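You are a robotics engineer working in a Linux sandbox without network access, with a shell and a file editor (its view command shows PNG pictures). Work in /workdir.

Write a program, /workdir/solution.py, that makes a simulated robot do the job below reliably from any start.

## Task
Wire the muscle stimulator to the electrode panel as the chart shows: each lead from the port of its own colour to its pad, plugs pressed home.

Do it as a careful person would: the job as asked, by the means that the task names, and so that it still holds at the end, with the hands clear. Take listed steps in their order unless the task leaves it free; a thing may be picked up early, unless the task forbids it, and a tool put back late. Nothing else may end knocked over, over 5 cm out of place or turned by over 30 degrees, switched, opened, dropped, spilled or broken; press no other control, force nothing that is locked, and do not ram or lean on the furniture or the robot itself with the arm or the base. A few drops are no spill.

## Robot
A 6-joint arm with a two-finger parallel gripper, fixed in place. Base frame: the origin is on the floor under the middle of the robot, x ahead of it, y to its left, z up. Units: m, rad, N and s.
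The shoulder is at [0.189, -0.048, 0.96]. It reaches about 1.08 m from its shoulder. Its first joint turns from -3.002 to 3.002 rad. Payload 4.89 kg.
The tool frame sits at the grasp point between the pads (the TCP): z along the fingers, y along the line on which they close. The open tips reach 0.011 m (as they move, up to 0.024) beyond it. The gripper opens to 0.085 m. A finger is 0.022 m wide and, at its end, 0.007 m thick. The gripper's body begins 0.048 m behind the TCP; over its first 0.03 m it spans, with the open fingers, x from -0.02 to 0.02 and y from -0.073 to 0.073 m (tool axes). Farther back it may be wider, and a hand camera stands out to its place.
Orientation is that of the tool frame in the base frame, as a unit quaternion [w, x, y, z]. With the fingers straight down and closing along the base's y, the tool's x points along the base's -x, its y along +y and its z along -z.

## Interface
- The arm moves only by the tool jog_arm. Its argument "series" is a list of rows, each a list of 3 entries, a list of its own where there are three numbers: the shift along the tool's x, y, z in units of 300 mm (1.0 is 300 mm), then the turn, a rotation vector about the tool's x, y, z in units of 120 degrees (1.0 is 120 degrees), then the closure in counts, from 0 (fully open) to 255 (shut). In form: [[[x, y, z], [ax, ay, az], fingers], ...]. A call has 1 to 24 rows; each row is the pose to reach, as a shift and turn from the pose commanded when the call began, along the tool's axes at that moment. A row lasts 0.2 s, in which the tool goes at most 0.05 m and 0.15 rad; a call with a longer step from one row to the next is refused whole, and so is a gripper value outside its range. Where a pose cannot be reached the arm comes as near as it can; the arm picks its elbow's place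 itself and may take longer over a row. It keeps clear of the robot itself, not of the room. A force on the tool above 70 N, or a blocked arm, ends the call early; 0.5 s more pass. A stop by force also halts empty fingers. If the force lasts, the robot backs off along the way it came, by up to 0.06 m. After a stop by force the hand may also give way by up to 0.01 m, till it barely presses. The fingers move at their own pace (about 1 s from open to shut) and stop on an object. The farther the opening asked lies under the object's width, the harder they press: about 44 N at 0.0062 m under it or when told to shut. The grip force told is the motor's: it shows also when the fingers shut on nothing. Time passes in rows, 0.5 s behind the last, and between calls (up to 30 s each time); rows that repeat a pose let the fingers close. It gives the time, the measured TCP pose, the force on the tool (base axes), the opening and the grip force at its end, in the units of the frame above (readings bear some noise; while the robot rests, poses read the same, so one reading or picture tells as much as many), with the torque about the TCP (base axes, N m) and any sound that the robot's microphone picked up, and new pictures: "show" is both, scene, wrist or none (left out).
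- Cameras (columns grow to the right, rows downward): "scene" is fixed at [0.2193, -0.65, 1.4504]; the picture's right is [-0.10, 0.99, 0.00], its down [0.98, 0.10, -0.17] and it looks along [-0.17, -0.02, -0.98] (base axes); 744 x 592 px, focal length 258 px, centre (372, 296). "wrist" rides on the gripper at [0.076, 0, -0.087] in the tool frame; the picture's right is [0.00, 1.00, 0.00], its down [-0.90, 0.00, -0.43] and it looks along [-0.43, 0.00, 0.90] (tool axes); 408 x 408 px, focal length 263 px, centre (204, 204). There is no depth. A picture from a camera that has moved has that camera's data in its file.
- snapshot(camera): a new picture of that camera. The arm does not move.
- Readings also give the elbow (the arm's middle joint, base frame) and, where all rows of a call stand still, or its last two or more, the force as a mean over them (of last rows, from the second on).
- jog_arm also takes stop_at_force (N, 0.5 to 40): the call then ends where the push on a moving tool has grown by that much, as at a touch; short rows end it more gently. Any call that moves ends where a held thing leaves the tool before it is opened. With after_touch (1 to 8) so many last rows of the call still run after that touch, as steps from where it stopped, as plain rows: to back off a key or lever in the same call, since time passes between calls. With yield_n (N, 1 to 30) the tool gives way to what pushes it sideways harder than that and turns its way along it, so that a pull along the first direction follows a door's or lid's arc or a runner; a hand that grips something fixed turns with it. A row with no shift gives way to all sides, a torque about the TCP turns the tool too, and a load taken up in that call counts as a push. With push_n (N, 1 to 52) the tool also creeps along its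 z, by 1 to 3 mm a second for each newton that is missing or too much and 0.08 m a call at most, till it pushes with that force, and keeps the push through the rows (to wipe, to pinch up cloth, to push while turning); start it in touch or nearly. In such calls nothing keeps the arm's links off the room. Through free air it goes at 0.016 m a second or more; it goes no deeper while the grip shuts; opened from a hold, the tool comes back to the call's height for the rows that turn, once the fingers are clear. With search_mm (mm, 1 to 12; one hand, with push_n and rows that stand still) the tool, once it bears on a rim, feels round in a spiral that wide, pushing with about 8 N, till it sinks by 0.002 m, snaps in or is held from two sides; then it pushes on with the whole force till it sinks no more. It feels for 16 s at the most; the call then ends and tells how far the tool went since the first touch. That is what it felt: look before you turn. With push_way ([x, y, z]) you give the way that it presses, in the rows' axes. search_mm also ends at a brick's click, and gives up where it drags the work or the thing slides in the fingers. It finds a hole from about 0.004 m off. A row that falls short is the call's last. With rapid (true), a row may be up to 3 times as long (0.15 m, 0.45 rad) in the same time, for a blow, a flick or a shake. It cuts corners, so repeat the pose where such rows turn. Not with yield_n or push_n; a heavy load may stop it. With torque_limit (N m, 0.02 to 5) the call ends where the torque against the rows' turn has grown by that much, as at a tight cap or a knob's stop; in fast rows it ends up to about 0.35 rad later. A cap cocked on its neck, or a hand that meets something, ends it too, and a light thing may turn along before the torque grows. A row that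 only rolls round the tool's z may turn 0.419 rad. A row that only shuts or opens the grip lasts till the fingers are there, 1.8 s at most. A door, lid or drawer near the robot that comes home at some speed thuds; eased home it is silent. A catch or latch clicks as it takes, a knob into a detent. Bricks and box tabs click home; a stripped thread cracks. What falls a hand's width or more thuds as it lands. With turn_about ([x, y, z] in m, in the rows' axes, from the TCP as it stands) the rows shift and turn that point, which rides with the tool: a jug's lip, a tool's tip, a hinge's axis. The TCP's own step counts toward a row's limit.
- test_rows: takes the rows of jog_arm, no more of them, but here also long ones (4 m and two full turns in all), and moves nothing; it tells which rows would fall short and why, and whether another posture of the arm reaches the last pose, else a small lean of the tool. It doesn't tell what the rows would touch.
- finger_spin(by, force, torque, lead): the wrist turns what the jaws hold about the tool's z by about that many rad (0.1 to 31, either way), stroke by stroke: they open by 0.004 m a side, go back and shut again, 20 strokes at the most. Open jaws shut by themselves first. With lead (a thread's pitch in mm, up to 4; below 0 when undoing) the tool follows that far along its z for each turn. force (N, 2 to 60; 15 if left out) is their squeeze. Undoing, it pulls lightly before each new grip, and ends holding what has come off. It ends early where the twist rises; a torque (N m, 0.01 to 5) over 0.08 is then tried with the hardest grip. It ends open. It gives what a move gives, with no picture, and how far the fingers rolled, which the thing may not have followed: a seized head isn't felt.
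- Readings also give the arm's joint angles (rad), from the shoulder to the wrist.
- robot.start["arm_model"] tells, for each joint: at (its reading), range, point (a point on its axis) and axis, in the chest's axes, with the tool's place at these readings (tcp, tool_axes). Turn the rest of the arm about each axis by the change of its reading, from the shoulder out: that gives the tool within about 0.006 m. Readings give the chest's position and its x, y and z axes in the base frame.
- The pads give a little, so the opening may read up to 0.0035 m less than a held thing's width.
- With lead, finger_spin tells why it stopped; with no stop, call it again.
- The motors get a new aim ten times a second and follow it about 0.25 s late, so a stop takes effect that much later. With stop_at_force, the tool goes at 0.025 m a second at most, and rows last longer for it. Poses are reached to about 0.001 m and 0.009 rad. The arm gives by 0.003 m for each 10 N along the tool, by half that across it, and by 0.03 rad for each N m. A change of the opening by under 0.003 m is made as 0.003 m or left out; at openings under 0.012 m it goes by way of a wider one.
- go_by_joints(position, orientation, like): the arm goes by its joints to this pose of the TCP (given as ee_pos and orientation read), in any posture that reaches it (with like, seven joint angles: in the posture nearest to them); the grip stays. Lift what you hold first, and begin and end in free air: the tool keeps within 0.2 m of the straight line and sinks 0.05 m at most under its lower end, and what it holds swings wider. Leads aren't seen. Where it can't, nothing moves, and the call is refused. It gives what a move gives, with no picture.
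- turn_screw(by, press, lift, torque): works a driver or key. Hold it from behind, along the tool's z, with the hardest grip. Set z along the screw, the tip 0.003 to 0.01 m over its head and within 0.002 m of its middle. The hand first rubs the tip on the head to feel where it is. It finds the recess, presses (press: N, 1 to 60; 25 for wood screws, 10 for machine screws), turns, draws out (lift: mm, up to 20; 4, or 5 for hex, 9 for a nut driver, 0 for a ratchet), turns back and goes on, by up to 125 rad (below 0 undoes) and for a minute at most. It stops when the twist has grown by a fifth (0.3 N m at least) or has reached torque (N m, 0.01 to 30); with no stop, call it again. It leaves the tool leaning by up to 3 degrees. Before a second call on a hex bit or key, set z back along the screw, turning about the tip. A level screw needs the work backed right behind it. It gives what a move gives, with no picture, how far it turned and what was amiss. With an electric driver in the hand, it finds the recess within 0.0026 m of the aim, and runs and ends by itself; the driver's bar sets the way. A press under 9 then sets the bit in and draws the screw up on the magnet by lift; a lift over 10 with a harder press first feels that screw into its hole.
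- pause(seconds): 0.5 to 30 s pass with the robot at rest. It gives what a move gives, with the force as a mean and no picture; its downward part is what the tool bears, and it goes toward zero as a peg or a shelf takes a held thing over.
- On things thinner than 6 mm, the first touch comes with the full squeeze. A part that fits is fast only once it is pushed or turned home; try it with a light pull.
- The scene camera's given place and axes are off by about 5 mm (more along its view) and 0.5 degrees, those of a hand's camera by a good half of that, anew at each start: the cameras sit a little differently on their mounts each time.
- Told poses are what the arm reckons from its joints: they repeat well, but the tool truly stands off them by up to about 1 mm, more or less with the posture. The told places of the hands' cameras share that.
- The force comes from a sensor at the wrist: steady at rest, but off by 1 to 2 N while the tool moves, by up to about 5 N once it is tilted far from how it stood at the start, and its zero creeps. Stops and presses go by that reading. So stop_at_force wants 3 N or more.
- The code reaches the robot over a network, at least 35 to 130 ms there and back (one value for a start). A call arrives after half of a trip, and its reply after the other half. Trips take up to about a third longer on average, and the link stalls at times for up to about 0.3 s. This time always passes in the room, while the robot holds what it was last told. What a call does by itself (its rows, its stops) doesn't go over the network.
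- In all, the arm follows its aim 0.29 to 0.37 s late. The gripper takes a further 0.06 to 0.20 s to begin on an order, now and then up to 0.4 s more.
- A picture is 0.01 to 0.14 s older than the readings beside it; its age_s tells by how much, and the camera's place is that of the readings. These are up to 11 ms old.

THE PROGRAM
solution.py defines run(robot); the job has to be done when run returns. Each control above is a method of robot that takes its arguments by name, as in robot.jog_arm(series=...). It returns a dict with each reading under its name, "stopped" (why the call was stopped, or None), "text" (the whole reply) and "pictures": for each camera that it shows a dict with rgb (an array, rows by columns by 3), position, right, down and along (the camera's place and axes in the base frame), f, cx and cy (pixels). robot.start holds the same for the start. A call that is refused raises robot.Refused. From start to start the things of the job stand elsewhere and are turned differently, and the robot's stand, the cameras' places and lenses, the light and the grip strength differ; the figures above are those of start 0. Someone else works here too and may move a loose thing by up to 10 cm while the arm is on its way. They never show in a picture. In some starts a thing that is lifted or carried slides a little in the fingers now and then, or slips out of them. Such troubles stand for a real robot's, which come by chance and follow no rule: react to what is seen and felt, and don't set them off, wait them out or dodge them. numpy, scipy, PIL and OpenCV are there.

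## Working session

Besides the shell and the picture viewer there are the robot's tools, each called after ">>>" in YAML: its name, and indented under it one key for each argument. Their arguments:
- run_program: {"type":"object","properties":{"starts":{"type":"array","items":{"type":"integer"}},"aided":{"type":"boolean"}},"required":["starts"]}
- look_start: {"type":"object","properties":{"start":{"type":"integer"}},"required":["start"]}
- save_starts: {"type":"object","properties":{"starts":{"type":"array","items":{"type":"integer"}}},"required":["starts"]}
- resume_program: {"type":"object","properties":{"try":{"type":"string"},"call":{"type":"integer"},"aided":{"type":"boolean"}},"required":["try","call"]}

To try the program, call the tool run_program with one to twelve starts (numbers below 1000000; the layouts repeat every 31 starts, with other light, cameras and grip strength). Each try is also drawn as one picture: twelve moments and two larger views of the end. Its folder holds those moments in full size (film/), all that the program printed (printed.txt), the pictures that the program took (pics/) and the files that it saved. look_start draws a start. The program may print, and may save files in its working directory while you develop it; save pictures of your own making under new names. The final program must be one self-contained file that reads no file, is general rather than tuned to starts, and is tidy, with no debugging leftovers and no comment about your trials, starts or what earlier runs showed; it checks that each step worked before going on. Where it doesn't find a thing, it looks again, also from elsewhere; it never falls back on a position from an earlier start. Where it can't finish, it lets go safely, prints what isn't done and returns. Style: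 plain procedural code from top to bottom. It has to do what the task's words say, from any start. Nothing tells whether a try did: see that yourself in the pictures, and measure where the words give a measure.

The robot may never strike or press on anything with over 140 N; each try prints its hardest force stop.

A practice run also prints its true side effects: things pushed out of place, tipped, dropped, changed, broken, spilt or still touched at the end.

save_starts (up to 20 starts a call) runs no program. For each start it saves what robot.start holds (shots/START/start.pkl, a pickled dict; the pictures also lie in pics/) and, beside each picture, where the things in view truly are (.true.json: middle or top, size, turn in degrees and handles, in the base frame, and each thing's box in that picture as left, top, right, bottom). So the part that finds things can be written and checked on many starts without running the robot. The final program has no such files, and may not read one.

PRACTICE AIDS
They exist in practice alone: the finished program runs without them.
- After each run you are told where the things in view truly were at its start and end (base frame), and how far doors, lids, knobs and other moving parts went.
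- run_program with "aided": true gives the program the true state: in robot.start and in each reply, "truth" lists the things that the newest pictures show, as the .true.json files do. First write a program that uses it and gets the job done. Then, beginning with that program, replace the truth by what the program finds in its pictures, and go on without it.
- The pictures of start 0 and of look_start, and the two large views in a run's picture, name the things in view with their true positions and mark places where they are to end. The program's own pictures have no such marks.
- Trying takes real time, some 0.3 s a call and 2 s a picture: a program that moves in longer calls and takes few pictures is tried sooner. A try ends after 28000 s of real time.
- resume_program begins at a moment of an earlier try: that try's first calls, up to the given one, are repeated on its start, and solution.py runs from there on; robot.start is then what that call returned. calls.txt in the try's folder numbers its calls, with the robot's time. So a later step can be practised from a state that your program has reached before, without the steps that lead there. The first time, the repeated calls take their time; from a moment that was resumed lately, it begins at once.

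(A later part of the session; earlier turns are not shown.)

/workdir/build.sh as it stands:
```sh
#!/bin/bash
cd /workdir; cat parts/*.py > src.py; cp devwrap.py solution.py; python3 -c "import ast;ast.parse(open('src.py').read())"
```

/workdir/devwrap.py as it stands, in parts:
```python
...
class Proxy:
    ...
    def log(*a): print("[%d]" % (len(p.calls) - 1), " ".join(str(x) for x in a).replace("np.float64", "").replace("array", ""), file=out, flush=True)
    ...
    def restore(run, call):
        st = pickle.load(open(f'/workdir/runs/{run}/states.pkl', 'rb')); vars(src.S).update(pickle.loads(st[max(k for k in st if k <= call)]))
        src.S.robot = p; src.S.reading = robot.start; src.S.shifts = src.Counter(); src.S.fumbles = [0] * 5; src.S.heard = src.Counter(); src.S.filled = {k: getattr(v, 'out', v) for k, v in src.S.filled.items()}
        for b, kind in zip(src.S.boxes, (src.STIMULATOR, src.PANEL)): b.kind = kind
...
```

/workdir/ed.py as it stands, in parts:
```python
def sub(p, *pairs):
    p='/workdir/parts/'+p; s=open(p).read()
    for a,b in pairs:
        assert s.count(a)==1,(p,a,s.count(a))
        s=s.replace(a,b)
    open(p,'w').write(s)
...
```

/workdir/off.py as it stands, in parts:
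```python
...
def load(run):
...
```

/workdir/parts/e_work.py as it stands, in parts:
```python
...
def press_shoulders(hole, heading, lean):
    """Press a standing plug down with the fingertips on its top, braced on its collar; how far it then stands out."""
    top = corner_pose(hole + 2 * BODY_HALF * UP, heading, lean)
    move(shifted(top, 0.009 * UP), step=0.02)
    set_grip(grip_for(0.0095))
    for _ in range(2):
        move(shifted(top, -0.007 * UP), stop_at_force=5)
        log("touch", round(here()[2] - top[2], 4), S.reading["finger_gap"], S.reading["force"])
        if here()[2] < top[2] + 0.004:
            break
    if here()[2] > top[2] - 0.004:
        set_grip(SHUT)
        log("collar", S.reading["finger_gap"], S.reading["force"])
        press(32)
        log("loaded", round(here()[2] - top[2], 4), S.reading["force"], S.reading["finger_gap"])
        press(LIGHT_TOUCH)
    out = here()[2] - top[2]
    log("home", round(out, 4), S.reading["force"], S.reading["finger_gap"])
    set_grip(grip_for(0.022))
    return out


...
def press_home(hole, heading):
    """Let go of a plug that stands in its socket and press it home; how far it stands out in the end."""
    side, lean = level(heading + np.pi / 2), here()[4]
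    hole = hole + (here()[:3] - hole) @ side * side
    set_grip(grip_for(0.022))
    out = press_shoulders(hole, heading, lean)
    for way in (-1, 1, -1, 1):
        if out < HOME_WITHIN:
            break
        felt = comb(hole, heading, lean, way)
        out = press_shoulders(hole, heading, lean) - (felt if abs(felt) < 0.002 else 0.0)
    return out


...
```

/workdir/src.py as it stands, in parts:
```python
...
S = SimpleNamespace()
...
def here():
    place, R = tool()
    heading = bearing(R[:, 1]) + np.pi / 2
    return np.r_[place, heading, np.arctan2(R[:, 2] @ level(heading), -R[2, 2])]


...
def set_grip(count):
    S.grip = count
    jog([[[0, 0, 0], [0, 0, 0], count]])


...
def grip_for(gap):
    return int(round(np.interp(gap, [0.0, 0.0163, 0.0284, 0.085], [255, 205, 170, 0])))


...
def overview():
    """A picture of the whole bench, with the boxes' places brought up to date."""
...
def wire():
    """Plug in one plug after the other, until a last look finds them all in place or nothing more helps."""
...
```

```bash
cd /workdir && cat parts/a_head.py && cat parts/z_run.py
```

```text
"""Wire the muscle stimulator to the electrode panel as the chart shows.

The hand camera finds the two boxes, calibrates itself on their sockets and reads the chart.  Each plug is
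taken off the table with the hand leaning back, so that a quarter turn stands it upright over its socket.
A hand pose is [x, y, z, heading, pitch]: the heading points to the camera's side of the hand, the fingers
lean towards it by the pitch, and they always close along a level line.
"""
import itertools
from collections import Counter
from types import SimpleNamespace

import cv2
import numpy as np
from scipy import ndimage, optimize, sparse, spatial
from scipy.sparse.csgraph import dijkstra
from scipy.spatial.transform import Rotation

UP = np.array([0.0, 0.0, 1.0])

# The arm and its hand
ARM_BASE = np.array([0.06, 0.0, 0.96])
UPPER_ARM, FOREARM, ARM_OFFSET, WRIST_LINK, HAND_LENGTH = 0.425, 0.392, 0.134, 0.1, 0.242
CAMERA_AT = np.array([0.076, 0.0, -0.087])
CAMERA_TILT = 0.445
PAD_TIP, PAD_HALF_WIDTH = 0.024, 0.011
OPEN, SHUT = 0, 255
LIGHT_TOUCH = 6

# The boxes, in their own axes (to the right, to the back)
STIMULATOR = SimpleNamespace(
    name="stimulator", half=(0.12, 0.045), height=0.045, blank=(0.022, -0.028),
    holes=np.array([[0.044 * k, -0.007] for k in range(-2, 3)]))
PANEL = SimpleNamespace(
    name="panel", half=(0.125, 0.0625), height=0.032, blank=(0.005, -0.037),
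    holes=np.array([[-0.077, 0.031], [0.087, 0.031], [0.005, 0.0], [-0.077, -0.031], [0.087, -0.031]]))
PAD_NAMES = "ABCDE"

# A plug, from its body's middle
BODY_HALF, PLUG_HALF, PIN_LENGTH, COLLAR_LENGTH = 0.014, 0.007, 0.010, 0.010
LEAD_LENGTH, LEAD_RADIUS, PIN_WIDTH = 0.42, 0.002, 0.003
SUNK, HOME_WITHIN = 0.002, 0.0013

# The sides from which the hand may come to a socket, counted from the front
TURNS = np.arange(-1.4, 1.41, 0.2)

# Fruitless tries in a row after which a lead is put off, after which it is given up, and tries in all
PUT_OFF, MOST_TRIES, MOST_ROUNDS = 6, 12, 45

# What the program knows at present
S = SimpleNamespace()


class GiveUp(Exception):
    """The job cannot be carried on."""


# ---------------------------------------------------------------- geometry

def unit(v):
    return np.asarray(v, float) / np.linalg.norm(v)


def level(angle):
    return np.array([np.cos(angle), np.sin(angle), 0.0])


def bearing(v):
    return np.arctan2(v[1], v[0])


def wrap(angle):
    return (angle + np.pi) % (2 * np.pi) - np.pi


def circle(radius):
    return radius * np.array([level(angle) for angle in np.linspace(0, 2 * np.pi, 20, endpoint=False)])


def axes(pose):
    """The tool's axes as columns."""
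    h, c, s = level(pose[3]), np.cos(pose[4]), np.sin(pose[4])
    return np.column_stack([c * h + s * UP, [h[1], -h[0], 0.0], s * h - c * UP])


def shifted(pose, by):
    return np.r_[pose[:3] + by, pose[3:]]


def arm_posture(pose):
    """Joint angles and the places of the wrist's joints, or None out of reach."""
    R = axes(pose)
    z = R[:, 2]
    wrist = pose[:3] - HAND_LENGTH * z
    reach = np.hypot(*(wrist - ARM_BASE)[:2])
    if reach < 2 * ARM_OFFSET:
        return None
    pan = bearing(wrist - ARM_BASE) - np.arcsin(ARM_OFFSET / reach)
    out, side = level(pan), level(pan + np.pi / 2)
    link = unit(np.cross(z, side))
    knuckle = wrist - WRIST_LINK * link
    r, h = (knuckle - ARM_BASE) @ out, knuckle[2] - ARM_BASE[2]
    cosine = (r * r + h * h - UPPER_ARM ** 2 - FOREARM ** 2) / (2 * UPPER_ARM * FOREARM)
    if abs(cosine) > 0.98:
        return None
    elbow = np.arccos(cosine)
    shoulder = np.arctan2(r, h) - np.arctan2(FOREARM * np.sin(elbow), UPPER_ARM + FOREARM * cosine)
    joints = np.array([pan, shoulder, elbow, shoulder + elbow + np.arctan2(link[2], link @ out),
                       np.arccos(z @ side), np.arctan2(R[:, 0] @ np.cross(link, z), -R[:, 0] @ link)])
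    if (joints < S.joint_range[:, 0] + 0.02).any() or (joints > S.joint_range[:, 1] - 0.02).any():
        return None
    elbow_at = ARM_BASE + UPPER_ARM * (np.sin(shoulder) * out + np.cos(shoulder) * UP)
    return SimpleNamespace(joints=joints, wrist=wrist, knuckle=knuckle, side=side, elbow=elbow_at)


def unwound(pose):
    """The pose with its heading counted from straight away from the robot, which the wrist cannot pass."""
    wrist = pose[:3] - HAND_LENGTH * axes(pose)[:, 2] - ARM_BASE
    pan = bearing(wrist) - np.arcsin(min(1.0, ARM_OFFSET / np.hypot(wrist[0], wrist[1])))
    return np.r_[pose[:3], pan + (pose[3] - pan) % (2 * np.pi), pose[4]]


def line(start, end, step=0.04, turn=0.12):
    """Poses from the start to the end, a row apart."""
    start, end = unwound(start), unwound(end)
    count = max(np.linalg.norm(end[:3] - start[:3]) / step, np.linalg.norm(end[3:] - start[3:]) / turn, 1)
    return list(np.linspace(start, end, int(np.ceil(count)) + 1)[1:])


# ---------------------------------------------------------------- moving

def tool():
    """The measured place and axes of the tool."""
    w, x, y, z = S.reading["orientation"]
    return np.array(S.reading["ee_pos"], float), Rotation.from_quat([x, y, z, w]).as_matrix()


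def here():
    place, R = tool()
    heading = bearing(R[:, 1]) + np.pi / 2
    return np.r_[place, heading, np.arctan2(R[:, 2] @ level(heading), -R[2, 2])]


def jog(rows, **options):
    S.reading = S.robot.jog_arm(series=rows, **options)
    sounds = " ".join(row for row in S.reading["text"].splitlines() if row.startswith("heard"))
    S.heard.update(sound for sound in ("snap", "pop") if sound in sounds)


def follow(poses, **options):
    """Run through the poses; False if the arm was stopped on the way."""
    for first in range(0, len(poses), 20):
        place, R = tool()
        rows = [[list(R.T @ (pose[:3] - place) / 0.3),
                 list(Rotation.from_matrix(R.T @ axes(pose)).as_rotvec() / np.radians(120)), S.grip]
                for pose in poses[first:first + 20]]
        jog(rows, **options)
        if S.reading["stopped"] or "out of reach" in S.reading["text"]:
            return False
    return True


def route(start, *stops, step=0.04):
    poses = []
    for stop in stops:
        poses += line(poses[-1] if poses else start, stop, step)
    return poses


def move(*stops, step=0.04, **options):
    poses = route(here(), *stops, step=step)
    return follow(poses + poses[-1:], **options)


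def set_grip(count):
    S.grip = count
    jog([[[0, 0, 0], [0, 0, 0], count]])


def press(force, rows=4):
    """Push straight down with a force."""
    jog([[[0, 0, 0], [0, 0, 0], S.grip]] * rows, push_n=force, push_way=list(tool()[1].T @ -UP))


def grip_for(gap):
    return int(round(np.interp(gap, [0.0, 0.0163, 0.0284, 0.085], [255, 205, 170, 0])))


# ---------------------------------------------------------------- pictures

def snapshot():
    picture = S.robot.snapshot(camera="wrist")["pictures"]["wrist"]
    return SimpleNamespace(
        rgb=np.asarray(picture["rgb"], np.float32), f=picture["f"], centre=np.array([picture["cx"], picture["cy"]]),
        told_place=np.array(picture["position"], float), gap=S.reading["finger_gap"], tool=tool(),
        told_axes=np.column_stack([picture[k] for k in ("right", "down", "along")]))


def camera(view, mount=None):
    """The camera's place and axes, corrected for how it sits on its mount."""
    mount = S.mount if mount is None else mount
    return view.told_place + view.told_axes @ mount[:3], view.told_axes @ Rotation.from_rotvec(mount[3:]).as_matrix()


def project(view, points, mount=None):
    """Column and row of each point."""
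    place, R = camera(view, mount)
    local = (points - place) @ R
    return view.centre - 0.5 + view.f * local[..., :2] / np.maximum(local[..., 2:], 1e-3)


def on_plane(view, pixels, height):
    """Where the pixels' rays meet a level plane."""
    place, R = camera(view)
    pixels = (np.asarray(pixels, float) + 0.5 - view.centre) / view.f
    rays = np.concatenate([pixels, np.ones_like(pixels[..., :1])], -1) @ R.T
    return place + rays * (height - place[2]) / np.minimum(rays[..., 2:], -0.05)


def sample(view, image, points):
    """The image's values at a grid of points, and where these are in the picture and not behind the fingers."""
    pixels = project(view, points).astype(np.float32)
    values = cv2.remap(image, pixels, None, cv2.INTER_LINEAR, borderMode=cv2.BORDER_REPLICATE)
    return values, cv2.remap(unhidden(view), pixels, None, cv2.INTER_NEAREST) > 0


def plane_grid(origin, yaw, half_x, half_y, cell):
    """A level grid of points: columns along the yaw, rows to its left."""
    nx, ny = int(round(half_x / cell)), int(round(half_y / cell))
    x, y = np.meshgrid(np.arange(-nx, nx + 1) * cell, np.arange(-ny, ny + 1) * cell)
    return origin + x[..., None] * level(yaw) + y[..., None] * level(yaw + np.pi / 2)


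def hand_blocks(gap):
    """The corners of the convex pieces that make up the fingers and the palm, in the tool's frame."""
    g = gap / 2
    tip = PAD_TIP - 0.013 * (gap / 0.085) ** 3
    elbow = 0.064 + 0.012 * gap / 0.085
    outlines = [(PAD_HALF_WIDTH, [(g, tip), (g + 0.007, tip), (g + 0.007, tip - 0.038), (g, tip - 0.038)]),
                (PAD_HALF_WIDTH, [(g + 0.007, tip - 0.006), (g + 0.0135, tip - 0.007), (g + 0.0135, tip - 0.04),
                                  (g + 0.007, tip - 0.04)]),
                (0.0135, [(g + 0.007, tip - 0.037), (g + 0.027, tip - 0.046), (elbow, -0.066), (0.04, -0.08),
                          (0.02, -0.06)]),
                (0.0195, [(g, tip - 0.04), (g + 0.012, tip - 0.04), (0.02, -0.083), (0.007, -0.083)]),
                (0.018, [(0.0, -0.048), (0.022, -0.048), (0.04, -0.08), (0.0, -0.08)])]
    return [np.array([(x, side * y, z) for x in (-half, half) for y, z in outline])
            for half, outline in outlines for side in (-1, 1)]


def unhidden(view):
    """1 where the picture does not show the robot's own hand."""
    if not hasattr(view, "free"):
        view.free = np.ones(view.rgb.shape[:2], np.uint8)
        place, R = view.tool
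        for block in hand_blocks(view.gap):
            outline = cv2.convexHull(np.round(project(view, place + block @ R.T)).astype(np.int32))
            cv2.fillConvexPoly(view.free, outline, 0)
    return view.free


def viewpoint(target, distance, heading, slant=0.0):
    """The pose whose camera sees the target above the fingers, from a slant on the heading's side."""
    pose = np.array([0.0, 0.0, 0.0, heading, CAMERA_TILT - 0.22 - slant])
    eye = target + distance * (np.cos(slant) * UP + np.sin(slant) * level(heading))
    return shifted(pose, eye - axes(pose) @ CAMERA_AT)


def run(robot):
    S.robot, S.reading, S.grip, S.mount = robot, robot.start, OPEN, np.zeros(6)
    S.joint_range = np.delete(np.array(robot.start["arm_model"]["range"], float), 2, axis=0)
    S.hands, S.filled, S.pads, S.habit, S.known_table = {}, {}, [], [0.0, 0.0], None
    S.tries, S.fumbles, S.shifts, S.heard, S.missed = [0] * 5, [0] * 5, Counter(), Counter(), []
    try:
        find_bench()
        S.pads = read_chart()
        print("chart:", ", ".join(f"port {port + 1} to pad {PAD_NAMES[pad]}" for port, pad in enumerate(S.pads)))
        wire()
        overview()
    except (GiveUp, robot.Refused) as reason:
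        print("stopped:", reason)
        let_go()
    if not S.pads:
        print("not done: no lead is wired")
    for colour, pad in enumerate(S.pads):
        lead = f"the lead from port {colour + 1} to pad {PAD_NAMES[pad]}"
        if free_sockets(colour):
            print(f"not done: {lead} is not plugged in")
        elif max(S.filled[where] for where in sockets_of(colour)) > HOME_WITHIN:
            print(f"not done: a plug of {lead} does not go fully home")
    log("FILLED", len(S.filled))
```

```bash
cd /workdir && cat snaps.py && ls runs | tail -30 && cat res.py && for r in runs/04[4-8]_*; do grep -h -E '^(.*)(touch|home|pushed|COMB)' $r/printed.txt | awk -v r=$r '{print r, $0}'; done | head -40
```

```text
import sys,glob,pickle,re,os,numpy as np
names=['green','red','yellow','blue','orange']; n=0; from collections import Counter; C=Counter()
for a in sys.argv[1:]:
  for d in sorted(glob.glob('/workdir/runs/%s*'%a)):
    if not os.path.exists(d+'/calls.pkl'): continue
    calls=pickle.load(open(d+'/calls.pkl','rb')); L=open(d+'/log.txt').read().splitlines()
    for j,l in enumerate(L):
        m=re.match(r'\[(\d+)\] CHOICE (\d) \((\d), (\d)\)',l)
        if m: ch=[int(x) for x in m.groups()]
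        m=re.match(r'\[(\d+)\] pushed (\S+) (\S+)',l)
        if m:
            i=int(m.group(1)); homes=[]
            for l2 in L[j+1:]:
                if re.search(r'\] (box|CHOICE|FAILED)',l2): break
                m2=re.match(r'\[(\d+)\] (home|loaded|touch) (\S+)',l2)
                if m2: homes.append((int(m2.group(1)),m2.group(2),float(m2.group(3))))
            if not homes: continue
            e=homes[-1][0]; sn=[k-i for k in range(i-3,e+2) if 'heard: snap' in calls[k][2].get('text','')]
            p=np.array(calls[e][2]['ee_pos']); fin=None; worst=0
            for nn,kk,r in calls[e+2:]:
                for t in r.get('truth') or []:
                    if t['name']==names[ch[1]]+' plug' and np.linalg.norm((t['centre']-p)[:2])<0.03: fin=(round(t['centre'][2]-0.786-0.013*(ch[2]==0),3),t.get('tilt')); worst=max(worst,t.get('tilt') or 0)
            C[(bool(sn),fin and fin[0],fin and min(fin[1] or 0,3))]+=1
            if not sn or (fin and (fin[0]>0.0015 or (fin[1] or 0)>2)): print(d.split('/')[-1],i,ch[1:],m.group(2),sn,[h[2] for h in homes],fin,worst)
for k in sorted(C,key=str): print(k,C[k])
042_start138
042_start172
043_start129
044_start172
045_start172
046_start139
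046_start140
046_start143
046_start144
046_start145
046_start147
046_start149
046_start150
046_start151
046_start160
046_start164
046_start203
047_start145
048_start155
048_start156
048_start157
048_start158
048_start159
048_start161
048_start162
048_start163
048_start165
048_start166
048_start167
048_start168
import sys,glob,pickle,re,numpy as np
for d in sorted(glob.glob('/workdir/runs/%s_*'%sys.argv[1]),key=lambda d:int(d.split('start')[-1])):
    L=open(d+'/log.txt').read().splitlines(); T='\n'.join(L)
    home=[float(x)*1000 for x in re.findall(r'\] home (\S+)',T)]; g=re.findall(r'\] gap \S+ (\S+)',T)
    print(d.split('/')[-1], L[-1], '| grip',g[:1],'| run-ups',[x for x in re.findall(r'run-up (\S+)',T) if float(x)],'| extra probes',len(re.findall(r'probe (?!0 0)',T)),'| home %.1f..%.1f'%(min(home),max(home)) if home else '')
    out=[]
    for l in L:
        m=re.search(r'(FAILED|STOPPED|GONE|BLOCKED|AFRESH|MOVED|NO CHOICE|shift|pinch |DRAG|FLATTENED|COMB|PULLED|LOOK AGAIN|STRUCK|UNSEEN|FOULED|AGAIN \(|SLID|HAUL|FILLED [0-9]$|travel [0-9][0-9])',l)
        if m: out.append(l.split(']')[0][1:]+':'+m.group(1))
        if re.search(r'Error|PRINT (?!chart)',l): out.append(l[:150])
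        m=re.search(r'check \S+ \S+ (\S+) (\S+)',l)
        if m and float(m.group(1))<0.1+0.4*float(m.group(2)): out.append(l)
    if out: print('    ',' '.join(out))
    calls=pickle.load(open(d+'/calls.pkl','rb'))
    ev=[(i,(r.get('stopped') or '')[:70]) for i,(n,k,r) in enumerate(calls) if r.get('stopped') and 'as much as was asked' not in r['stopped']]
    ev+=[(i,l) for i,(n,k,r) in enumerate(calls) for l in r.get('text','').splitlines() if l.startswith('heard') and l!='heard: snap']
    if ev: print('    ',ev)
```

```bash
cd /workdir && cat > th.py <<'EOF'
import sys,glob,pickle,re,os,numpy as np
from collections import Counter
names=['green','red','yellow','blue','orange']; rows=[]
for a in sys.argv[1:]:
  for d in sorted(glob.glob('/workdir/runs/%s*'%a)):
    if not os.path.exists(d+'/calls.pkl'): continue
    calls=pickle.load(open(d+'/calls.pkl','rb')); L=open(d+'/log.txt').read().splitlines()
    for j,l in enumerate(L):
        m=re.match(r'\[(\d+)\] CHOICE (\d) \((\d), (\d)\)',l)
        if m: ch=[int(x) for x in m.groups()]
        m=re.match(r'\[(\d+)\] pushed (\S+) (\S+)',l)
        if m:
            i=int(m.group(1)); homes=[]
            for l2 in L[j+1:]:
                if re.search(r'\] (box|CHOICE|FAILED)',l2): break
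                m2=re.match(r'\[(\d+)\] (home|loaded|touch) (\S+)',l2)
                if m2: homes.append((int(m2.group(1)),m2.group(2),float(m2.group(3))))
            if not homes: continue
            e=homes[-1][0]
            p=np.array(calls[e][2]['ee_pos']); fin=None
            for nn,kk,r in calls[e+2:]:
                for t in r.get('truth') or []:
                    if t['name']==names[ch[1]]+' plug' and np.linalg.norm((t['centre']-p)[:2])<0.03: fin=(round(t['centre'][2]-0.786-0.013*(ch[2]==0),3),t.get('tilt'))
            if fin: rows.append((d.split('/')[-1],i,ch[2],[h[2] for h in homes if h[1]=='touch'],[h[2] for h in homes if h[1]=='loaded'],[h[2] for h in homes if h[1]=='home'],fin))
print(len(rows))
T=np.array([r[3][-1] for r in rows]); H=np.array([r[5][-1] for r in rows]); Z=np.array([r[6][0] for r in rows])
print('touch',np.percentile(T,[0,5,25,50,75,95,99,100]).round(4)); print('home',np.percentile(H,[0,5,25,50,75,95,99,100]).round(4))
print(Counter(Z))
for r in rows:
    if r[3][-1]>0.0016 or r[5][-1]>0.0008 or r[6][0]>0.0005 or (r[6][1] or 0)>2: print(r)
EOF
python3 th.py 046 048 04[0-5]
```

```text
382
touch [-0.001   0.      0.0002  0.0003  0.0004  0.0007  0.003   0.0053]
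home [-0.0047 -0.0001  0.0001  0.0002  0.0004  0.0006  0.0008  0.0026]
Counter({np.float64(0.0): 361, np.float64(0.001): 16, np.float64(0.002): 2, np.float64(0.004): 1, np.float64(0.083): 1, np.float64(0.1): 1})
('046_start145', 157, 1, [0.0001], [-0.0001], [0.0001], (0.001, 4))
('046_start160', 239, 1, [0.0007], [0.0004], [0.0007], (0.001, 2))
('046_start203', 255, 1, [0.0003], [0.0001], [0.0003], (0.001, 1))
('046_start203', 388, 0, [0.0008], [0.0003], [0.0008], (0.001, 1))
('046_start203', 423, 1, [0.0005], [0.0], [0.0003], (0.001, 3))
('048_start163', 379, 1, [0.0033], [0.0011], [0.0012], (0.001, 7))
('048_start165', 241, 0, [0.0009], [0.0005], [0.0008], (0.001, 1))
('041_start126', 174, 1, [0.0014], [0.0007], [0.0009], (0.0, 2))
('042_start127', 248, 1, [0.0051], [0.0003], [0.0004], (0.0, 1))
('042_start129', 122, 0, [0.0003], [-0.0001], [0.0002], (0.004, 3))
('042_start129', 157, 1, [0.0028, 0.0029], [0.0016, 0.0], [0.0018, 0.0003], (0.083, 15))
('042_start129', 205, 0, [-0.0], [-0.0001], [-0.0], (0.001, 3))
('042_start129', 238, 1, [0.0005], [0.0003], [0.0005], (0.001, 11))
('042_start129', 277, 0, [0.0001], [-0.0001], [0.0001], (0.001, 4))
('042_start129', 312, 1, [0.0002], [-0.0002], [0.0001], (0.001, 3))
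('042_start130', 105, 1, [0.0006], [0.0003], [0.0005], (0.001, 1))
('042_start132', 429, 1, [0.0005], [-0.0], [0.0006], (0.001, 2))
('042_start133', 157, 1, [0.0019], [0.0004], [0.0007], (0.002, 2))
('042_start172', 89, 1, [0.0049], [0.0007], [0.0009], (0.002, 3))
('042_start172', 222, 0, [0.0033, 0.0027, 0.0028, 0.0026, 0.0029], [0.0023, 0.002, 0.002, 0.002, 0.0017], [0.0026, 0.0024, 0.0023, 0.0025, 0.0026], (0.1, 45))
('042_start172', 298, 1, [0.0026], [-0.0001], [0.0], (0.0, 0))
('042_start172', 504, 1, [0.0002], [-0.0001], [0.0002], (0.001, 1))
('042_start172', 1098, 1, [0.0059, 0.0011], [0.0048, -0.0081], [0.0051, -0.0047], (0.001, 3))
('042_start172', 1206, 1, [0.006, 0.0053], [0.0041, 0.0007], [0.0043, 0.0008], (0.001, 3))
```

```bash
cd /workdir && cat devwrap.py && cat ed.py && grep -n -E 'CHOICE|pushed|touch|home' runs/048_start163/log.txt | tail -24
```

```text
import sys, os, pickle, time, shutil, traceback, importlib.util
import numpy as np
class Proxy:
    def __init__(s, robot):
        s._r = robot; s.start = robot.start; s.Refused = robot.Refused; s.calls = [('start', {}, s._slim(robot.start))]
    def _slim(s, r):
        r = dict(r); r['text'] = r.get('text', '').split('truth:')[0]; return r
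    def __getattr__(s, name):
        def call(**k):
            r = getattr(s._r, name)(**k); s.calls.append((name, k, s._slim(r))); return r
        return call
def run(robot):
    shutil.copy('/workdir/src.py', 'src_used.py')
    spec = importlib.util.spec_from_file_location('src', 'src_used.py'); src = importlib.util.module_from_spec(spec); spec.loader.exec_module(src)
    p = Proxy(robot); t0 = time.time(); out = open('log.txt', 'w')
    np.set_printoptions(suppress=True, precision=4, linewidth=200)
    def log(*a): print("[%d]" % (len(p.calls) - 1), " ".join(str(x) for x in a).replace("np.float64", "").replace("array", ""), file=out, flush=True)
    src.log = log; src.print = lambda *a: (log('PRINT', *a), print(*a) if not str(a[0]).startswith('chart') else 0)
    states = {}; survey = src.survey
    def saved_survey(*a, **k):
        states[len(p.calls) - 1] = pickle.dumps({k: v for k, v in vars(src.S).items() if k not in ('robot', 'reading', 'shifts')})
        return survey(*a, **k)
    src.survey = saved_survey
    def restore(run, call):
        st = pickle.load(open(f'/workdir/runs/{run}/states.pkl', 'rb')); vars(src.S).update(pickle.loads(st[max(k for k in st if k <= call)]))
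        src.S.robot = p; src.S.reading = robot.start; src.S.shifts = src.Counter(); src.S.fumbles = [0] * 5; src.S.heard = src.Counter(); src.S.filled = {k: getattr(v, 'out', v) for k, v in src.S.filled.items()}
        for b, kind in zip(src.S.boxes, (src.STIMULATOR, src.PANEL)): b.kind = kind
    src.restore = restore
    if os.path.exists('/workdir/faults_on.py'): exec(open('/workdir/faults_on.py').read(), vars(src))
    try:
        if os.path.exists('/workdir/exp_on.py'):
            src.robot = p; exec(open('/workdir/exp_on.py').read(), vars(src))
        else:
            src.run(p)
    except Exception:
        log(traceback.format_exc()); print(traceback.format_exc()[-400:])
    finally:
        log('real time', round(time.time() - t0), 'cpu', round(time.process_time())); pickle.dump(p.calls, open('calls.pkl', 'wb')); pickle.dump(states, open('states.pkl', 'wb'))
def sub(p, *pairs):
    p='/workdir/parts/'+p; s=open(p).read()
    for a,b in pairs:
        assert s.count(a)==1,(p,a,s.count(a))
        s=s.replace(a,b)
    open(p,'w').write(s)
def cut(p,a,b,new=''):
    p='/workdir/parts/'+p; s=open(p).read(); i=s.index(a); j=s.index(b,i); open(p,'w').write(s[:i]+new+s[j:])
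133:[180] CHOICE 3 (0, 3) (0.785, (0.027), 0.0, 0.0022, (0.0))
144:[201] pushed 0.0007 True [-4.0, 1.6, 24.4] 0.0135
145:[206] touch 0.0005 0.0092 [-1.0, -0.4, -2.8]
148:[209] home 0.0004 [-0.4, 0.2, 6.2] 0.0073
159:[216] CHOICE 3 (1, 4) (0.785, (0.021), 0.0, 0.0022, (0.6))
167:[234] pushed -0.0 True [-0.4, 3.2, 25.0] 0.0135
168:[239] touch 0.0004 0.0088 [-1.4, -0.8, -1.3]
171:[242] home 0.0003 [-1.5, -0.3, 4.8] 0.0075
180:[253] CHOICE 1 (0, 1) (0.61, (0.027), 0.0, 0.0022, (6.8))
189:[273] pushed -0.0 True [-2.1, 1.3, 25.1] 0.0135
190:[278] touch 0.0005 0.0088 [-1.4, -0.9, -3.4]
193:[281] home 0.0003 [-2.8, -1.0, 6.0] 0.0075
201:[288] CHOICE 1 (1, 2) (0.785, (0.027), 0.0, 0.0022, (0.0))
209:[307] pushed 0.0 True [-1.3, 4.0, 25.1] 0.0135
210:[312] touch 0.0004 0.0088 [-1.4, -0.9, -2.3]
213:[315] home 0.0004 [-3.0, -0.2, 5.5] 0.0075
219:[326] CHOICE 0 (0, 0) (0.785, (0.027), 0.0, 0.0022, (0.0))
227:[345] pushed 0.0007 True [-5.4, 0.6, 25.2] 0.0135
228:[350] touch 0.0004 0.0088 [-0.8, -0.1, -2.4]
231:[353] home 0.0003 [-2.1, -0.6, 6.8] 0.0075
236:[360] CHOICE 0 (1, 3) (0.61, (0.027), 0.0, 0.0022, (1.4))
248:[379] pushed 0.0003 True [-0.5, 0.6, 24.0] 0.0135
249:[384] touch 0.0033 0.0088 [-1.2, -0.6, -2.8]
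252:[387] home 0.0012 [-1.0, -1.2, 5.7] 0.0073
```

```bash
cd /workdir && sed -n 236,470p parts/e_work.py
```

```text
    """How far a point is within the part of the table on which things have been seen to lie."""
    return cv2.pointPolygonTest(S.known_table, tuple(point[:2]), True)


def overstretch(colour, point):
    """By how much a point is too far from where a lead is plugged in for its other plug to lie there at ease."""
    return sum(max(0.0, np.linalg.norm(point - anchor) - (LEAD_LENGTH - 0.08)) for anchor in anchors(colour))


def better_place(chart, plug, pose):
    """The pose in which the hand, holding on as at the given pose, lays the plug in the open; None if none."""
    rest = SimpleNamespace(**{**vars(chart), "plugs": [other for other in chart.plugs if other is not plug]})
    clutter = cv2.blur((~chart.bare & (chart.shares[..., plug.colour] < 0.1)).astype(np.float32), (45, 45))
    along_bench = wrap(2 * (S.front + np.pi / 2 - plug.yaw)) / 2
    places = []
    for right, ahead in itertools.product(np.arange(-0.12, 0.121, 0.03), np.arange(0.06, 0.32, 0.02)):
        centre = bench((plug.centre - S.middle) @ level(S.front + np.pi / 2) + right, ahead, PLUG_HALF)
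        moved = np.linalg.norm(centre - plug.centre)
        if moved > 0.025 and on_table(centre) > 0 and overstretch(plug.colour, centre) == 0:
            price = 30 * ndimage.map_coordinates(clutter, cell_of(chart, [centre]), order=0, cval=1.0)[0]
            price += 200 * max(0.0, 0.06 - box_distance(centre)) + 100 * max(0.0, 0.03 - on_table(centre)) + 30 * moved
            places += [(price + abs(turn), centre, turn) for turn in (0.0, along_bench / 2, along_bench)]
    options = []
    for price, centre, turn in sorted(places, key=lambda place: place[0])[:25]:
        laid = SimpleNamespace(colour=plug.colour, centre=centre, yaw=plug.yaw + turn, rise=0.0, roll=0.0)
        grasp = plan_grasp(rest, laid, skews=(0.0,))
        end = np.r_[centre + Rotation.from_rotvec(turn * UP).apply(pose[:3] - plug.centre), pose[3] + turn, pose[4]]
        end[2] = max(end[2], pose[2] - plug.centre[2] + centre[2], corner_pose(S.middle, 0.0, pose[4])[2])
        room = room_at(end, 0.024, rest.plugs)
        if grasp and room is not None and abs(unwound(end)[3] - unwound(pose)[3]) < 2:
            options.append((price + grasp.price + room, end))
    log("place", options and min(options, key=lambda option: option[0])[1] - pose)
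    return min(options, key=lambda option: option[0])[1] if options else None


def plan_body_lift(chart, plug):
    """A grasp on a plug's body with the hand as upright as need be, or None."""
    styles = (0.01, 0), (0.01, 0.014), (0.01, -0.014), (0.35, 0), (0.7, 0)
    return plan_grasp(chart, plug, styles, (0.0, 0.2, -0.2, np.pi, np.pi + 0.2, np.pi - 0.2))


def plan_pin_lift(chart, plug):
    """A grasp on a plug's pin, for one that lies close beside another or a box, or None."""
    if not -0.8 < plug.rise < 0.2:
        return None
    styles = [(0.01, 2 * BODY_HALF + PLUG_HALF * abs(np.tan(plug.rise)))]
    skews = (0.0, 0.2, -0.2, np.pi) if plug.rise > -0.2 else (0.0, 0.2, -0.2)
    return plan_grasp(chart, plug, styles, skews, (0.0125, 0.01), PIN_WIDTH, (0.0012, 0.0045))


def lift_aside(chart, plug, grasp):
    """Lift a plug and lay it in the open."""
    hold = take(plug, grasp)
    if hold:
        place = better_place(chart, plug, hold.taken_at)
        set_down(hold.taken_at if place is None else place, hold)


def plan_pinch(chart, colour, spots, gap):
    """The best way to pinch a lead on its own at one of the spots, an early one if may be; None if there is no room."""
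    options = []
    for count, (point, way) in enumerate(spots):
        beside = foreign_gap(chart, [other for other in range(5) if other != colour], point, way)
        for skew, flip, lean in itertools.product((0.0, 0.4, -0.4), (0.0, np.pi), (0.0, 0.3, 0.6)):
            pose = corner_pose(np.r_[point[:2], ground(point) + 0.001], way + skew + flip, lean)
            price = room_at(pose, gap + 0.002, chart.plugs) if beside > gap / 2 + 0.002 else None
            if price is not None:
                price += 400 * max(0.0, gap - beside) + min(abs(count - 1), 4) + 0.1 * count + 5 * abs(skew) + 3 * lean
                options.append(SimpleNamespace(price=price, pose=pose, gap=gap, way=way, near=count < 4))
    return min(options, key=lambda option: option.price, default=None)


def plan_draw(chart, plug):
    """A pinch on a plug's lead, or None."""
    return plan_pinch(chart, plug.colour, follow_lead(chart, plug), 0.02)


def pinch(pose, gap):
    """Come down over a lead till the fingertips feel the table, and shut them; True if they hold it."""
    set_grip(grip_for(gap))
    if not travel(shifted(pose, 0.08 * UP)):
        return False
    move(shifted(pose, 0.05 * UP))
    move(shifted(pose, -0.004 * UP), stop_at_force=4)
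    if here()[2] < pose[2] + 0.003:
        move(shifted(here(), 0.0012 * UP))
        set_grip(SHUT)
        log("pinched", here() - unwound(pose), S.reading["finger_gap"])
    if 0.0005 < S.reading["finger_gap"] < 0.0065:
        return True
    set_grip(grip_for(gap))
    rise_clear()
    return False


def draw_aside(chart, plug, plan):
    """Pinch a plug's lead; close behind the plug, carry it into the open, and from farther off, tow it that way."""
    def openness(turn):
        end = shifted(pose, -0.07 * level(plan.way + turn))
        room = min(box_distance(end[:3]), 0.1) + 3 * min(on_table(end), 0.03) - 0.01 * abs(turn)
        return room - (room_at(end, 0.024, chart.plugs) is None)

    if pinch(plan.pose, plan.gap):
        pose = here()
        move(shifted(pose, 0.02 * UP))
        place = better_place(chart, plug, pose) if plan.near else None
        turn = max(np.linspace(-1, 1, 7), key=openness)
        set_down(shifted(pose, -0.07 * level(plan.way + turn)) if place is None else place)


def haul_in(chart, colour):
    """Lift a lead by its far end and draw it in, to bring back a plug that is out of sight."""
    origin = (anchors(colour) or [S.middle])[0]
    spots = far_end(chart.views[0], colour, origin)
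    view = spots and look(spots[0][0], 0.3, S.front)
    plan = view and plan_pinch(chart, colour, far_end(view, colour, origin), 0.03)
    log("HAUL", colour, spots[:1], plan)
    if plan and pinch(plan.pose, plan.gap):
        pose = here()
        inward = bench(0.7 * (pose[:3] - S.middle) @ level(S.front + np.pi / 2), 0.14) - np.r_[pose[:2], S.table]
        move(shifted(pose, 0.12 * UP + 0.25 * inward), shifted(pose, 0.1 * UP + 0.6 * inward), step=0.015)
        set_down(shifted(pose, inward + 0.01 * UP))


def plan_slide(chart, plug):
    """A pose with the shut fingertips on a plug's top, or None."""
    others = [other for other in chart.plugs if other is not plug]
    options = []
    for turn, aside in itertools.product(np.arange(4) * np.pi / 2, (0.0, 0.004, -0.004, 0.008, -0.008)):
        tip = plug.centre + aside * level(plug.yaw + np.pi / 2) + PLUG_HALF * UP
        pose = corner_pose(tip, plug.yaw + turn, 0.0)
        price = room_at(pose, 0.0, others)
        if price is not None:
            price += 300 * abs(aside) + 600 * max(0.0, abs(aside * np.cos(turn)) - 0.004)
            options.append(SimpleNamespace(price=10 + price / 2, pose=pose))
    return min(options, key=lambda option: option.price, default=None)


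def slide_aside(chart, plug, plan):
    """Slide a plug slowly towards the open with the fingertips on its top."""
    def crowding(way):
        path = plug.centre + np.outer([0.015, 0.03, 0.05], level(way))
        near = sum(np.clip(0.04 - np.linalg.norm(path - other.centre, axis=1), 0, None)
                   for other in chart.plugs if other is not plug)
        price = 300 * (near + 2 * np.clip(0.05 - box_distance(path), 0, None)).sum() + 3 * abs(np.sin(way - plug.yaw))
        price += 200 * overstretch(plug.colour, path[-1])
        return price + hazard(line(pose, shifted(pose, path[-1] - plug.centre), 0.01), 0.0)

    pose = plan.pose
    way = min(np.arange(0, 2 * np.pi, 0.3), key=crowding)
    set_grip(grip_for(0.03))
    if not travel(shifted(pose, 0.08 * UP)):
        return
    view = snapshot()
    if box_distance(between(plug.centre, camera(view)[0], 40)).min() > 0.004 and sight_again(plug, view) is None:
        S.missed.append(plug)
        return
    set_grip(SHUT)
    move(shifted(pose, 0.04 * UP))
    move(shifted(pose, -0.004 * UP), stop_at_force=4)
    if here()[2] < pose[2] + 0.008:
        press(LIGHT_TOUCH, rows=6)
    pressed = here()[2]
    log("pressed", round(pressed - pose[2], 4), S.reading["force"], round(wrap(way - plug.yaw), 2))
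    for _ in range(7):
        if abs(pressed - pose[2]) > 0.01 or abs(here()[2] - pressed) > 0.003:
            break
        move(shifted(here(), 0.007 * level(way)), step=0.0015, push_n=LIGHT_TOUCH, push_way=[0, 0, 1])
        log("dragged", here() - unwound(pose), S.reading["force"], S.reading["stopped"])
    rise_clear()


def shift_plug(chart, plug):
    """Move a plug that the leaning hand cannot get at, or one in its way, by the likeliest means not yet worn out."""
    means = [(plan_body_lift, lift_aside), (plan_pin_lift, lift_aside),
             (plan_draw, draw_aside), (plan_slide, slide_aside)]
    options = []
    for near in (near for near in chart.plugs if np.linalg.norm(near.centre - plug.centre) < 0.04):
        for planner, mover in means:
            plan = planner(chart, near)
            log("means", near.colour, planner.__name__, plan and round(plan.price, 1))
            if plan:
                price = plan.price + 2 * (near is not plug) + 4 * S.shifts[near.colour, planner]
                options.append((price, near, planner, mover, plan))
    if options:
        _, near, planner, mover, plan = min(options, key=lambda option: option[0])
        log("shift", near.colour, planner.__name__, plan)
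        S.shifts[near.colour, planner] += 1
        mover(chart, near, plan)


# ---------------------------------------------------------------- plugging in

def pin_pose(hold, point, heading):
    """The pose that holds the plug upright with its pin's tip at a point."""
    pose = np.array([0.0, 0.0, 0.0, heading, -hold.angle])
    return shifted(pose, point - axes(pose) @ held_point(hold, BODY_HALF + PIN_LENGTH))


def overhanging(where, colour):
    """Points, seen from straight above, at which other leads hang about a socket."""
    wired = [other for other in range(5) if other != colour and len(free_sockets(other)) < 2]
    view = look(socket(*where), 0.3, S.front) if wired else None
    if view is None:
        return np.zeros((0, 3))
    grid = plane_grid(socket(*where) + 0.035 * UP, 0.0, 0.12, 0.12, 0.001)
    shades, seen = sample(view, tint(view), grid)
    return grid[seen & (colour_shares(shades)[..., wired].sum(-1) > 0.5)]


def clear_run_up(cables, hole, heading):
    """How far before a socket the plug must come down, so as to push hanging leads aside and not trap them."""
    ahead, aside = (cables - hole) @ level(heading), (cables - hole) @ level(heading + np.pi / 2)
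    for run_up in np.arange(0.0, 0.12, 0.005):
        if (np.maximum(abs(ahead - run_up - 0.002), abs(aside)) < 0.013 + 0.08 * run_up).sum() < 4:
            break
    return run_up


def hooking(hole, heading):
    """The price for coming to a socket over a standing plug, whose lead would be dragged along and trapped."""
    way = between(hole + 0.03 * level(heading), hole + 0.15 * level(heading), 13)
    gap = min((np.linalg.norm((way - socket(*where))[:, :2], axis=1).min() for where in S.filled), default=1.0)
    return 1000 * max(0.0, 0.04 - gap)


def plan_approach(hold, where, cables, fouled):
    """The side from which to come to a socket, well off the fouled ones, the run-up, and the stops on the way."""
    hole = socket(*where)
    options = []
    for turn in TURNS:
        heading = S.front + turn
        run_up = clear_run_up(cables, hole, heading)
        above = pin_pose(hold, hole + 0.006 * UP, heading)
        hover = shifted(above, run_up * level(heading) + 0.04 * UP)
```

```bash
cd /workdir && python3 - <<'EOF'
from ed import *
sub('e_work.py',
('''    """Press a standing plug down with the fingertips on its top, braced on its collar; how far it then stands out."""
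''','''    """Press a plug down with the fingertips on its top, braced on its collar; how far it stood out before and after."""
'''),
('''        if here()[2] < top[2] + 0.004:
            break
    if here()[2] > top[2] - 0.004:
''','''        before = here()[2] - top[2]
        if before < 0.004:
            break
    if before > -0.004:
'''),
('''    out = here()[2] - top[2]
    log("home", round(out, 4), S.reading["force"], S.reading["finger_gap"])
    set_grip(grip_for(0.022))
    return out
''','''    after = here()[2] - top[2]
    log("home", round(after, 4), S.reading["force"], S.reading["finger_gap"])
    set_grip(grip_for(0.022))
    return before, after


def seat(hole, heading, lean):
    """Press a plug down, and once more if it gave way, to feel whether it stays down; how far it stands out."""
    before, after = press_shoulders(hole, heading, lean)
    return max(press_shoulders(hole, heading, lean)) if before - after > 0.001 else after
'''),
('''    out = press_shoulders(hole, heading, lean)
    for way''','''    out = seat(hole, heading, lean)
    for way'''),
('''        out = press_shoulders(hole, heading, lean) - (felt''','''        out = seat(hole, heading, lean) - (felt'''))
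EOF
./build.sh; awk 'length>120' parts/*.py | grep -v 'log('; grep -n 'def seat\|seat(' parts/*.py; grep -n -E '^\[3(5[0-9]|6[0-9]|7[0-9])\]' runs/048_start163/log.txt | cut -c1-150; python3 -c "
import pickle; print(sorted(pickle.load(open('runs/048_start163/states.pkl','rb'))))"
```

```text
parts/e_work.py:625:def seat(hole, heading, lean):
parts/e_work.py:654:    out = seat(hole, heading, lean)
parts/e_work.py:659:        out = seat(hole, heading, lean) - (felt if abs(felt) < 0.002 else 0.0)
228:[350] touch 0.0004 0.0088 [-0.8, -0.1, -2.4]
229:[351] collar 0.0075 [-0.9, -0.6, -3.0]
230:[352] loaded 0.0001 [-5.4, 0.8, 28.4] 0.0075
231:[353] home 0.0003 [-2.1, -0.6, 6.8] 0.0075
232:[358] box 0 (0.7, ([-0.0003,  0.002 ,  0.    ]), (-0.0), [])
233:[358] box 1 (0.67, ([ 0.0004, -0.0003,  0.    ]), (-0.0), [3])
234:[360] plug [(0, ([ 0.4855, -0.3836,  0.7465]), (2.58), (-0.0), (-0.03), (0.08))]
235:[360] option 0 -95.8 namespace(lean=0.61, along=0, gap=(0.027), skew=0.0, width=0.014, lift=0.0022, price=(1.4475317187741423))
236:[360] CHOICE 0 (1, 3) (0.61, (0.027), 0.0, 0.0022, (1.4))
237:[360] travel 2.9 1
238:[365] refit [ 0.4852 -0.3838  0.7474] 2.582 -0.0 -0.03 0.08 2
239:[368] refit [ 0.4848 -0.3837  0.7467] 2.581 -0.0 -0.03 0.09 3
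240:[371] gap 0.0135 43.2 [-0.7, -0.2, 2.5]
241:[371] seat [-0.0017 -0.      0.0241] 0.956
242:[372] approach 1.4 turn 0.0 run-up 0.015 2
243:[374] box 1 None
244:[374] check (1, 2) 0.64 0.36
245:[374] hover False slide 0.0005 0.17 [-0.0017  0.      0.0241]
246:[376] swept [ 0.0004  0.0001 -0.     -0.0034 -0.0049] [-1.6, -0.6, -3.5] None
247:[378] probe 0 0 0.0028 [-1.9, -0.7, 13.5]
248:[379] pushed 0.0003 True [-0.5, 0.6, 24.0] 0.0135
[28, 66, 98, 136, 171, 211, 244, 283, 317, 355]
```

```bash
cd /workdir && cat > exp_on.py <<'EOF'
restore("048_start163", 355); wire(); overview(); log("FILLED", len(S.filled))
EOF
ls runs/048_start163; sed -n 355,360p runs/048_start163/calls.txt | cut -c1-150
```

```text
__pycache__
calls.pkl
calls.txt
film
film.png
log.txt
pics
printed.txt
solution.py
src_used.py
states.pkl
355 564.2 s jog_arm
356 566.1 s jog_arm
357 568.9 s jog_arm
358 569.0 s snapshot
359 571.5 s jog_arm
360 571.5 s snapshot
```

>>> resume_program:
  try: "048_start163"
  call: 355
  aided: true

```text
start 163: the program ran to its end; ended at 679 s after 78 calls; force stops 0; side effects: none; picture: runs/049_start163/film.png
truly, at the start (base frame, m): blue lead middle [0.679, -0.326, 0.743]; blue plug middle [0.911, -0.316, 0.747], turned -155.0 degrees; blue plug middle [0.448, -0.336, 0.747], turned 161.0 degrees; yellow lead middle [0.575, -0.289, 0.743]; yellow plug middle [0.806, -0.304, 0.747], turned 156.0 degrees; yellow plug middle [0.344, -0.273, 0.747], turned 174.0 degrees; green lead middle [0.583, -0.358, 0.743]; green plug middle [0.815, -0.358, 0.747], turned -150.0 degrees; green plug middle [0.351, -0.358, 0.747], turned 167.0 degrees; orange lead middle [0.658, -0.376, 0.743]; orange plug middle [0.89, -0.381, 0.747],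 turned 159.0 degrees; orange plug middle [0.427, -0.371, 0.747], turned 177.0 degrees; red lead middle [0.673, -0.437, 0.743]; red plug middle [0.904, -0.464, 0.747], turned 165.0 degrees; red plug middle [0.443, -0.409, 0.747], turned 157.0 degrees
truly, at the end (base frame, m): blue lead middle [0.526, -0.568, 0.858]; blue plug middle [0.69, -0.532, 0.799], turned -83.0 degrees; blue plug middle [0.367, -0.526, 0.786], turned 97.0 degrees; yellow lead middle [0.611, -0.528, 0.802]; yellow plug middle [0.733, -0.525, 0.799], turned -84.0 degrees; yellow plug middle [0.539, -0.559, 0.786], turned 76.0 degrees; green lead middle [0.655, -0.526, 0.844]; green plug middle [0.82, -0.511, 0.799], turned -84.0 degrees; green plug middle [0.528, -0.496, 0.787], turned 95.0 degrees; orange lead middle [0.522, -0.559, 0.805]; orange plug middle [0.647, -0.539, 0.799], turned -84.0 degrees; orange plug middle [0.377, -0.587, 0.786], turned -173.0 degrees; red lead middle [0.61, -0.553, 0.832]; red plug middle [0.777, -0.518, 0.799], turned -83.0 degrees; red plug middle [0.453, -0.542, 0.786], turned 86.0 degrees; muscle stimulator middle [0.735, -0.533, 0.762], turned -171.0 degrees
truly, parts that move: green mailer left inner wall turns from 90 (shut) to 0 (open) degrees: 0 at the start, 0 to 0 on the way, 0 at the end
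```

```bash
cd /workdir && cut -c1-170 runs/049_start163/log.txt
```

```text
[3] box 0 (0.7, ([-0.0003,  0.002 ,  0.    ]), (-0.0), [])
[3] box 1 (0.68, ([0., 0., 0.]), (-0.0), [])
[5] plug [(0, ([ 0.4856, -0.3836,  0.7465]), (2.59), (-0.0), (-0.03), (0.08))]
[5] option 0 -95.8 namespace(lean=0.61, along=0, gap=(0.027), skew=0.0, width=0.014, lift=0.0022, price=(1.4442486912307793))
[5] CHOICE 0 (1, 3) (0.61, (0.027), 0.0, 0.0022, (1.4))
[5] travel 2.9 1
[10] refit [ 0.485  -0.3837  0.7466] 2.576 -0.0 -0.04 0.09 2
[13] refit [ 0.4849 -0.3837  0.7468] 2.58 -0.0 -0.04 0.09 3
[16] gap 0.0135 42.7 [-0.5, -0.1, 2.5]
[16] seat [-0.0015  0.      0.0248] 0.963
[17] approach 1.5 turn 0.0 run-up 0.015 2
[19] box 1 None
[19] check (1, 2) 0.62 0.38
[19] hover False slide 0.001 0.15 [-0.0015  0.      0.0248]
[21] swept [-0.0001  0.0006  0.0006  0.0047  0.0044] [-1.4, 0.0, -4.0] None
[23] probe 0 0 0.0028 [-1.9, -0.3, 13.6]
[24] pushed 0.0006 True [-0.5, 0.9, 23.2] 0.0135
[29] touch 0.0032 0.0088 [-1.2, -0.5, -3.9]
[30] collar 0.0067 [-1.7, -0.7, -4.2]
[31] loaded 0.0018 [-3.5, 1.9, 28.6] 0.0067
[32] home 0.0021 [-0.2, -0.3, 5.4] 0.0067
[36] touch 0.0019 0.01 [-1.0, -1.0, -2.3]
[37] collar 0.0065 [-1.3, -0.5, -1.8]
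[38] loaded 0.0017 [-2.4, 2.7, 30.1] 0.0067
[39] home 0.0019 [-1.3, 1.7, 8.4] 0.0067
[42] COMB -1 0.0002 [-0.9, -1.5, -2.5]
[46] touch 0.0023 0.01 [-1.2, -1.0, -2.6]
[47] collar 0.0067 [-1.1, -0.5, -4.3]
[48] loaded 0.0011 [-1.9, -1.6, 30.4] 0.0073
[49] home 0.0012 [-1.4, -0.7, 5.7] 0.0073
[53] touch 0.0017 0.01 [-1.6, -0.5, -2.8]
[54] collar 0.0067 [-1.2, -1.0, -2.8]
[55] loaded 0.0013 [-2.5, -1.3, 29.9] 0.0067
[56] home 0.0013 [-1.6, -1.7, 6.9] 0.0067
[59] COMB 1 0.0002 [-1.2, -1.0, -3.4]
[63] touch 0.0002 0.0127 [-2.3, -0.4, -3.7]
[64] collar 0.0073 [-0.8, -1.4, -3.0]
[65] loaded 0.0006 [-0.9, -2.3, 30.3] 0.0073
[66] home 0.0008 [-1.2, -1.8, 7.3] 0.0073
[71] box 0 (0.69, ([0., 0., 0.]), (-0.0), [])
[71] box 1 (0.66, ([0., 0., 0.]), (-0.0), [])
[73] check (0, 0) 0.62 0.38
[73] check (0, 1) 0.64 0.36
[73] check (0, 2) 0.64 0.36
[73] check (0, 3) 0.62 0.38
[73] check (0, 4) 0.52 0.36
[75] check (1, 3) 0.67 0.27
[75] check (1, 2) 0.64 0.36
[75] check (1, 0) 0.82 0.18
[75] check (1, 4) 0.76 0.24
[75] check (1, 1) 0.77 0.23
[78] box 0 (0.69, ([-0.0003,  0.002 ,  0.    ]), (-0.0), [])
[78] box 1 (0.65, ([0., 0., 0.]), (-0.0), [])
[78] FILLED 10
[78] real time 359 cpu 5
```

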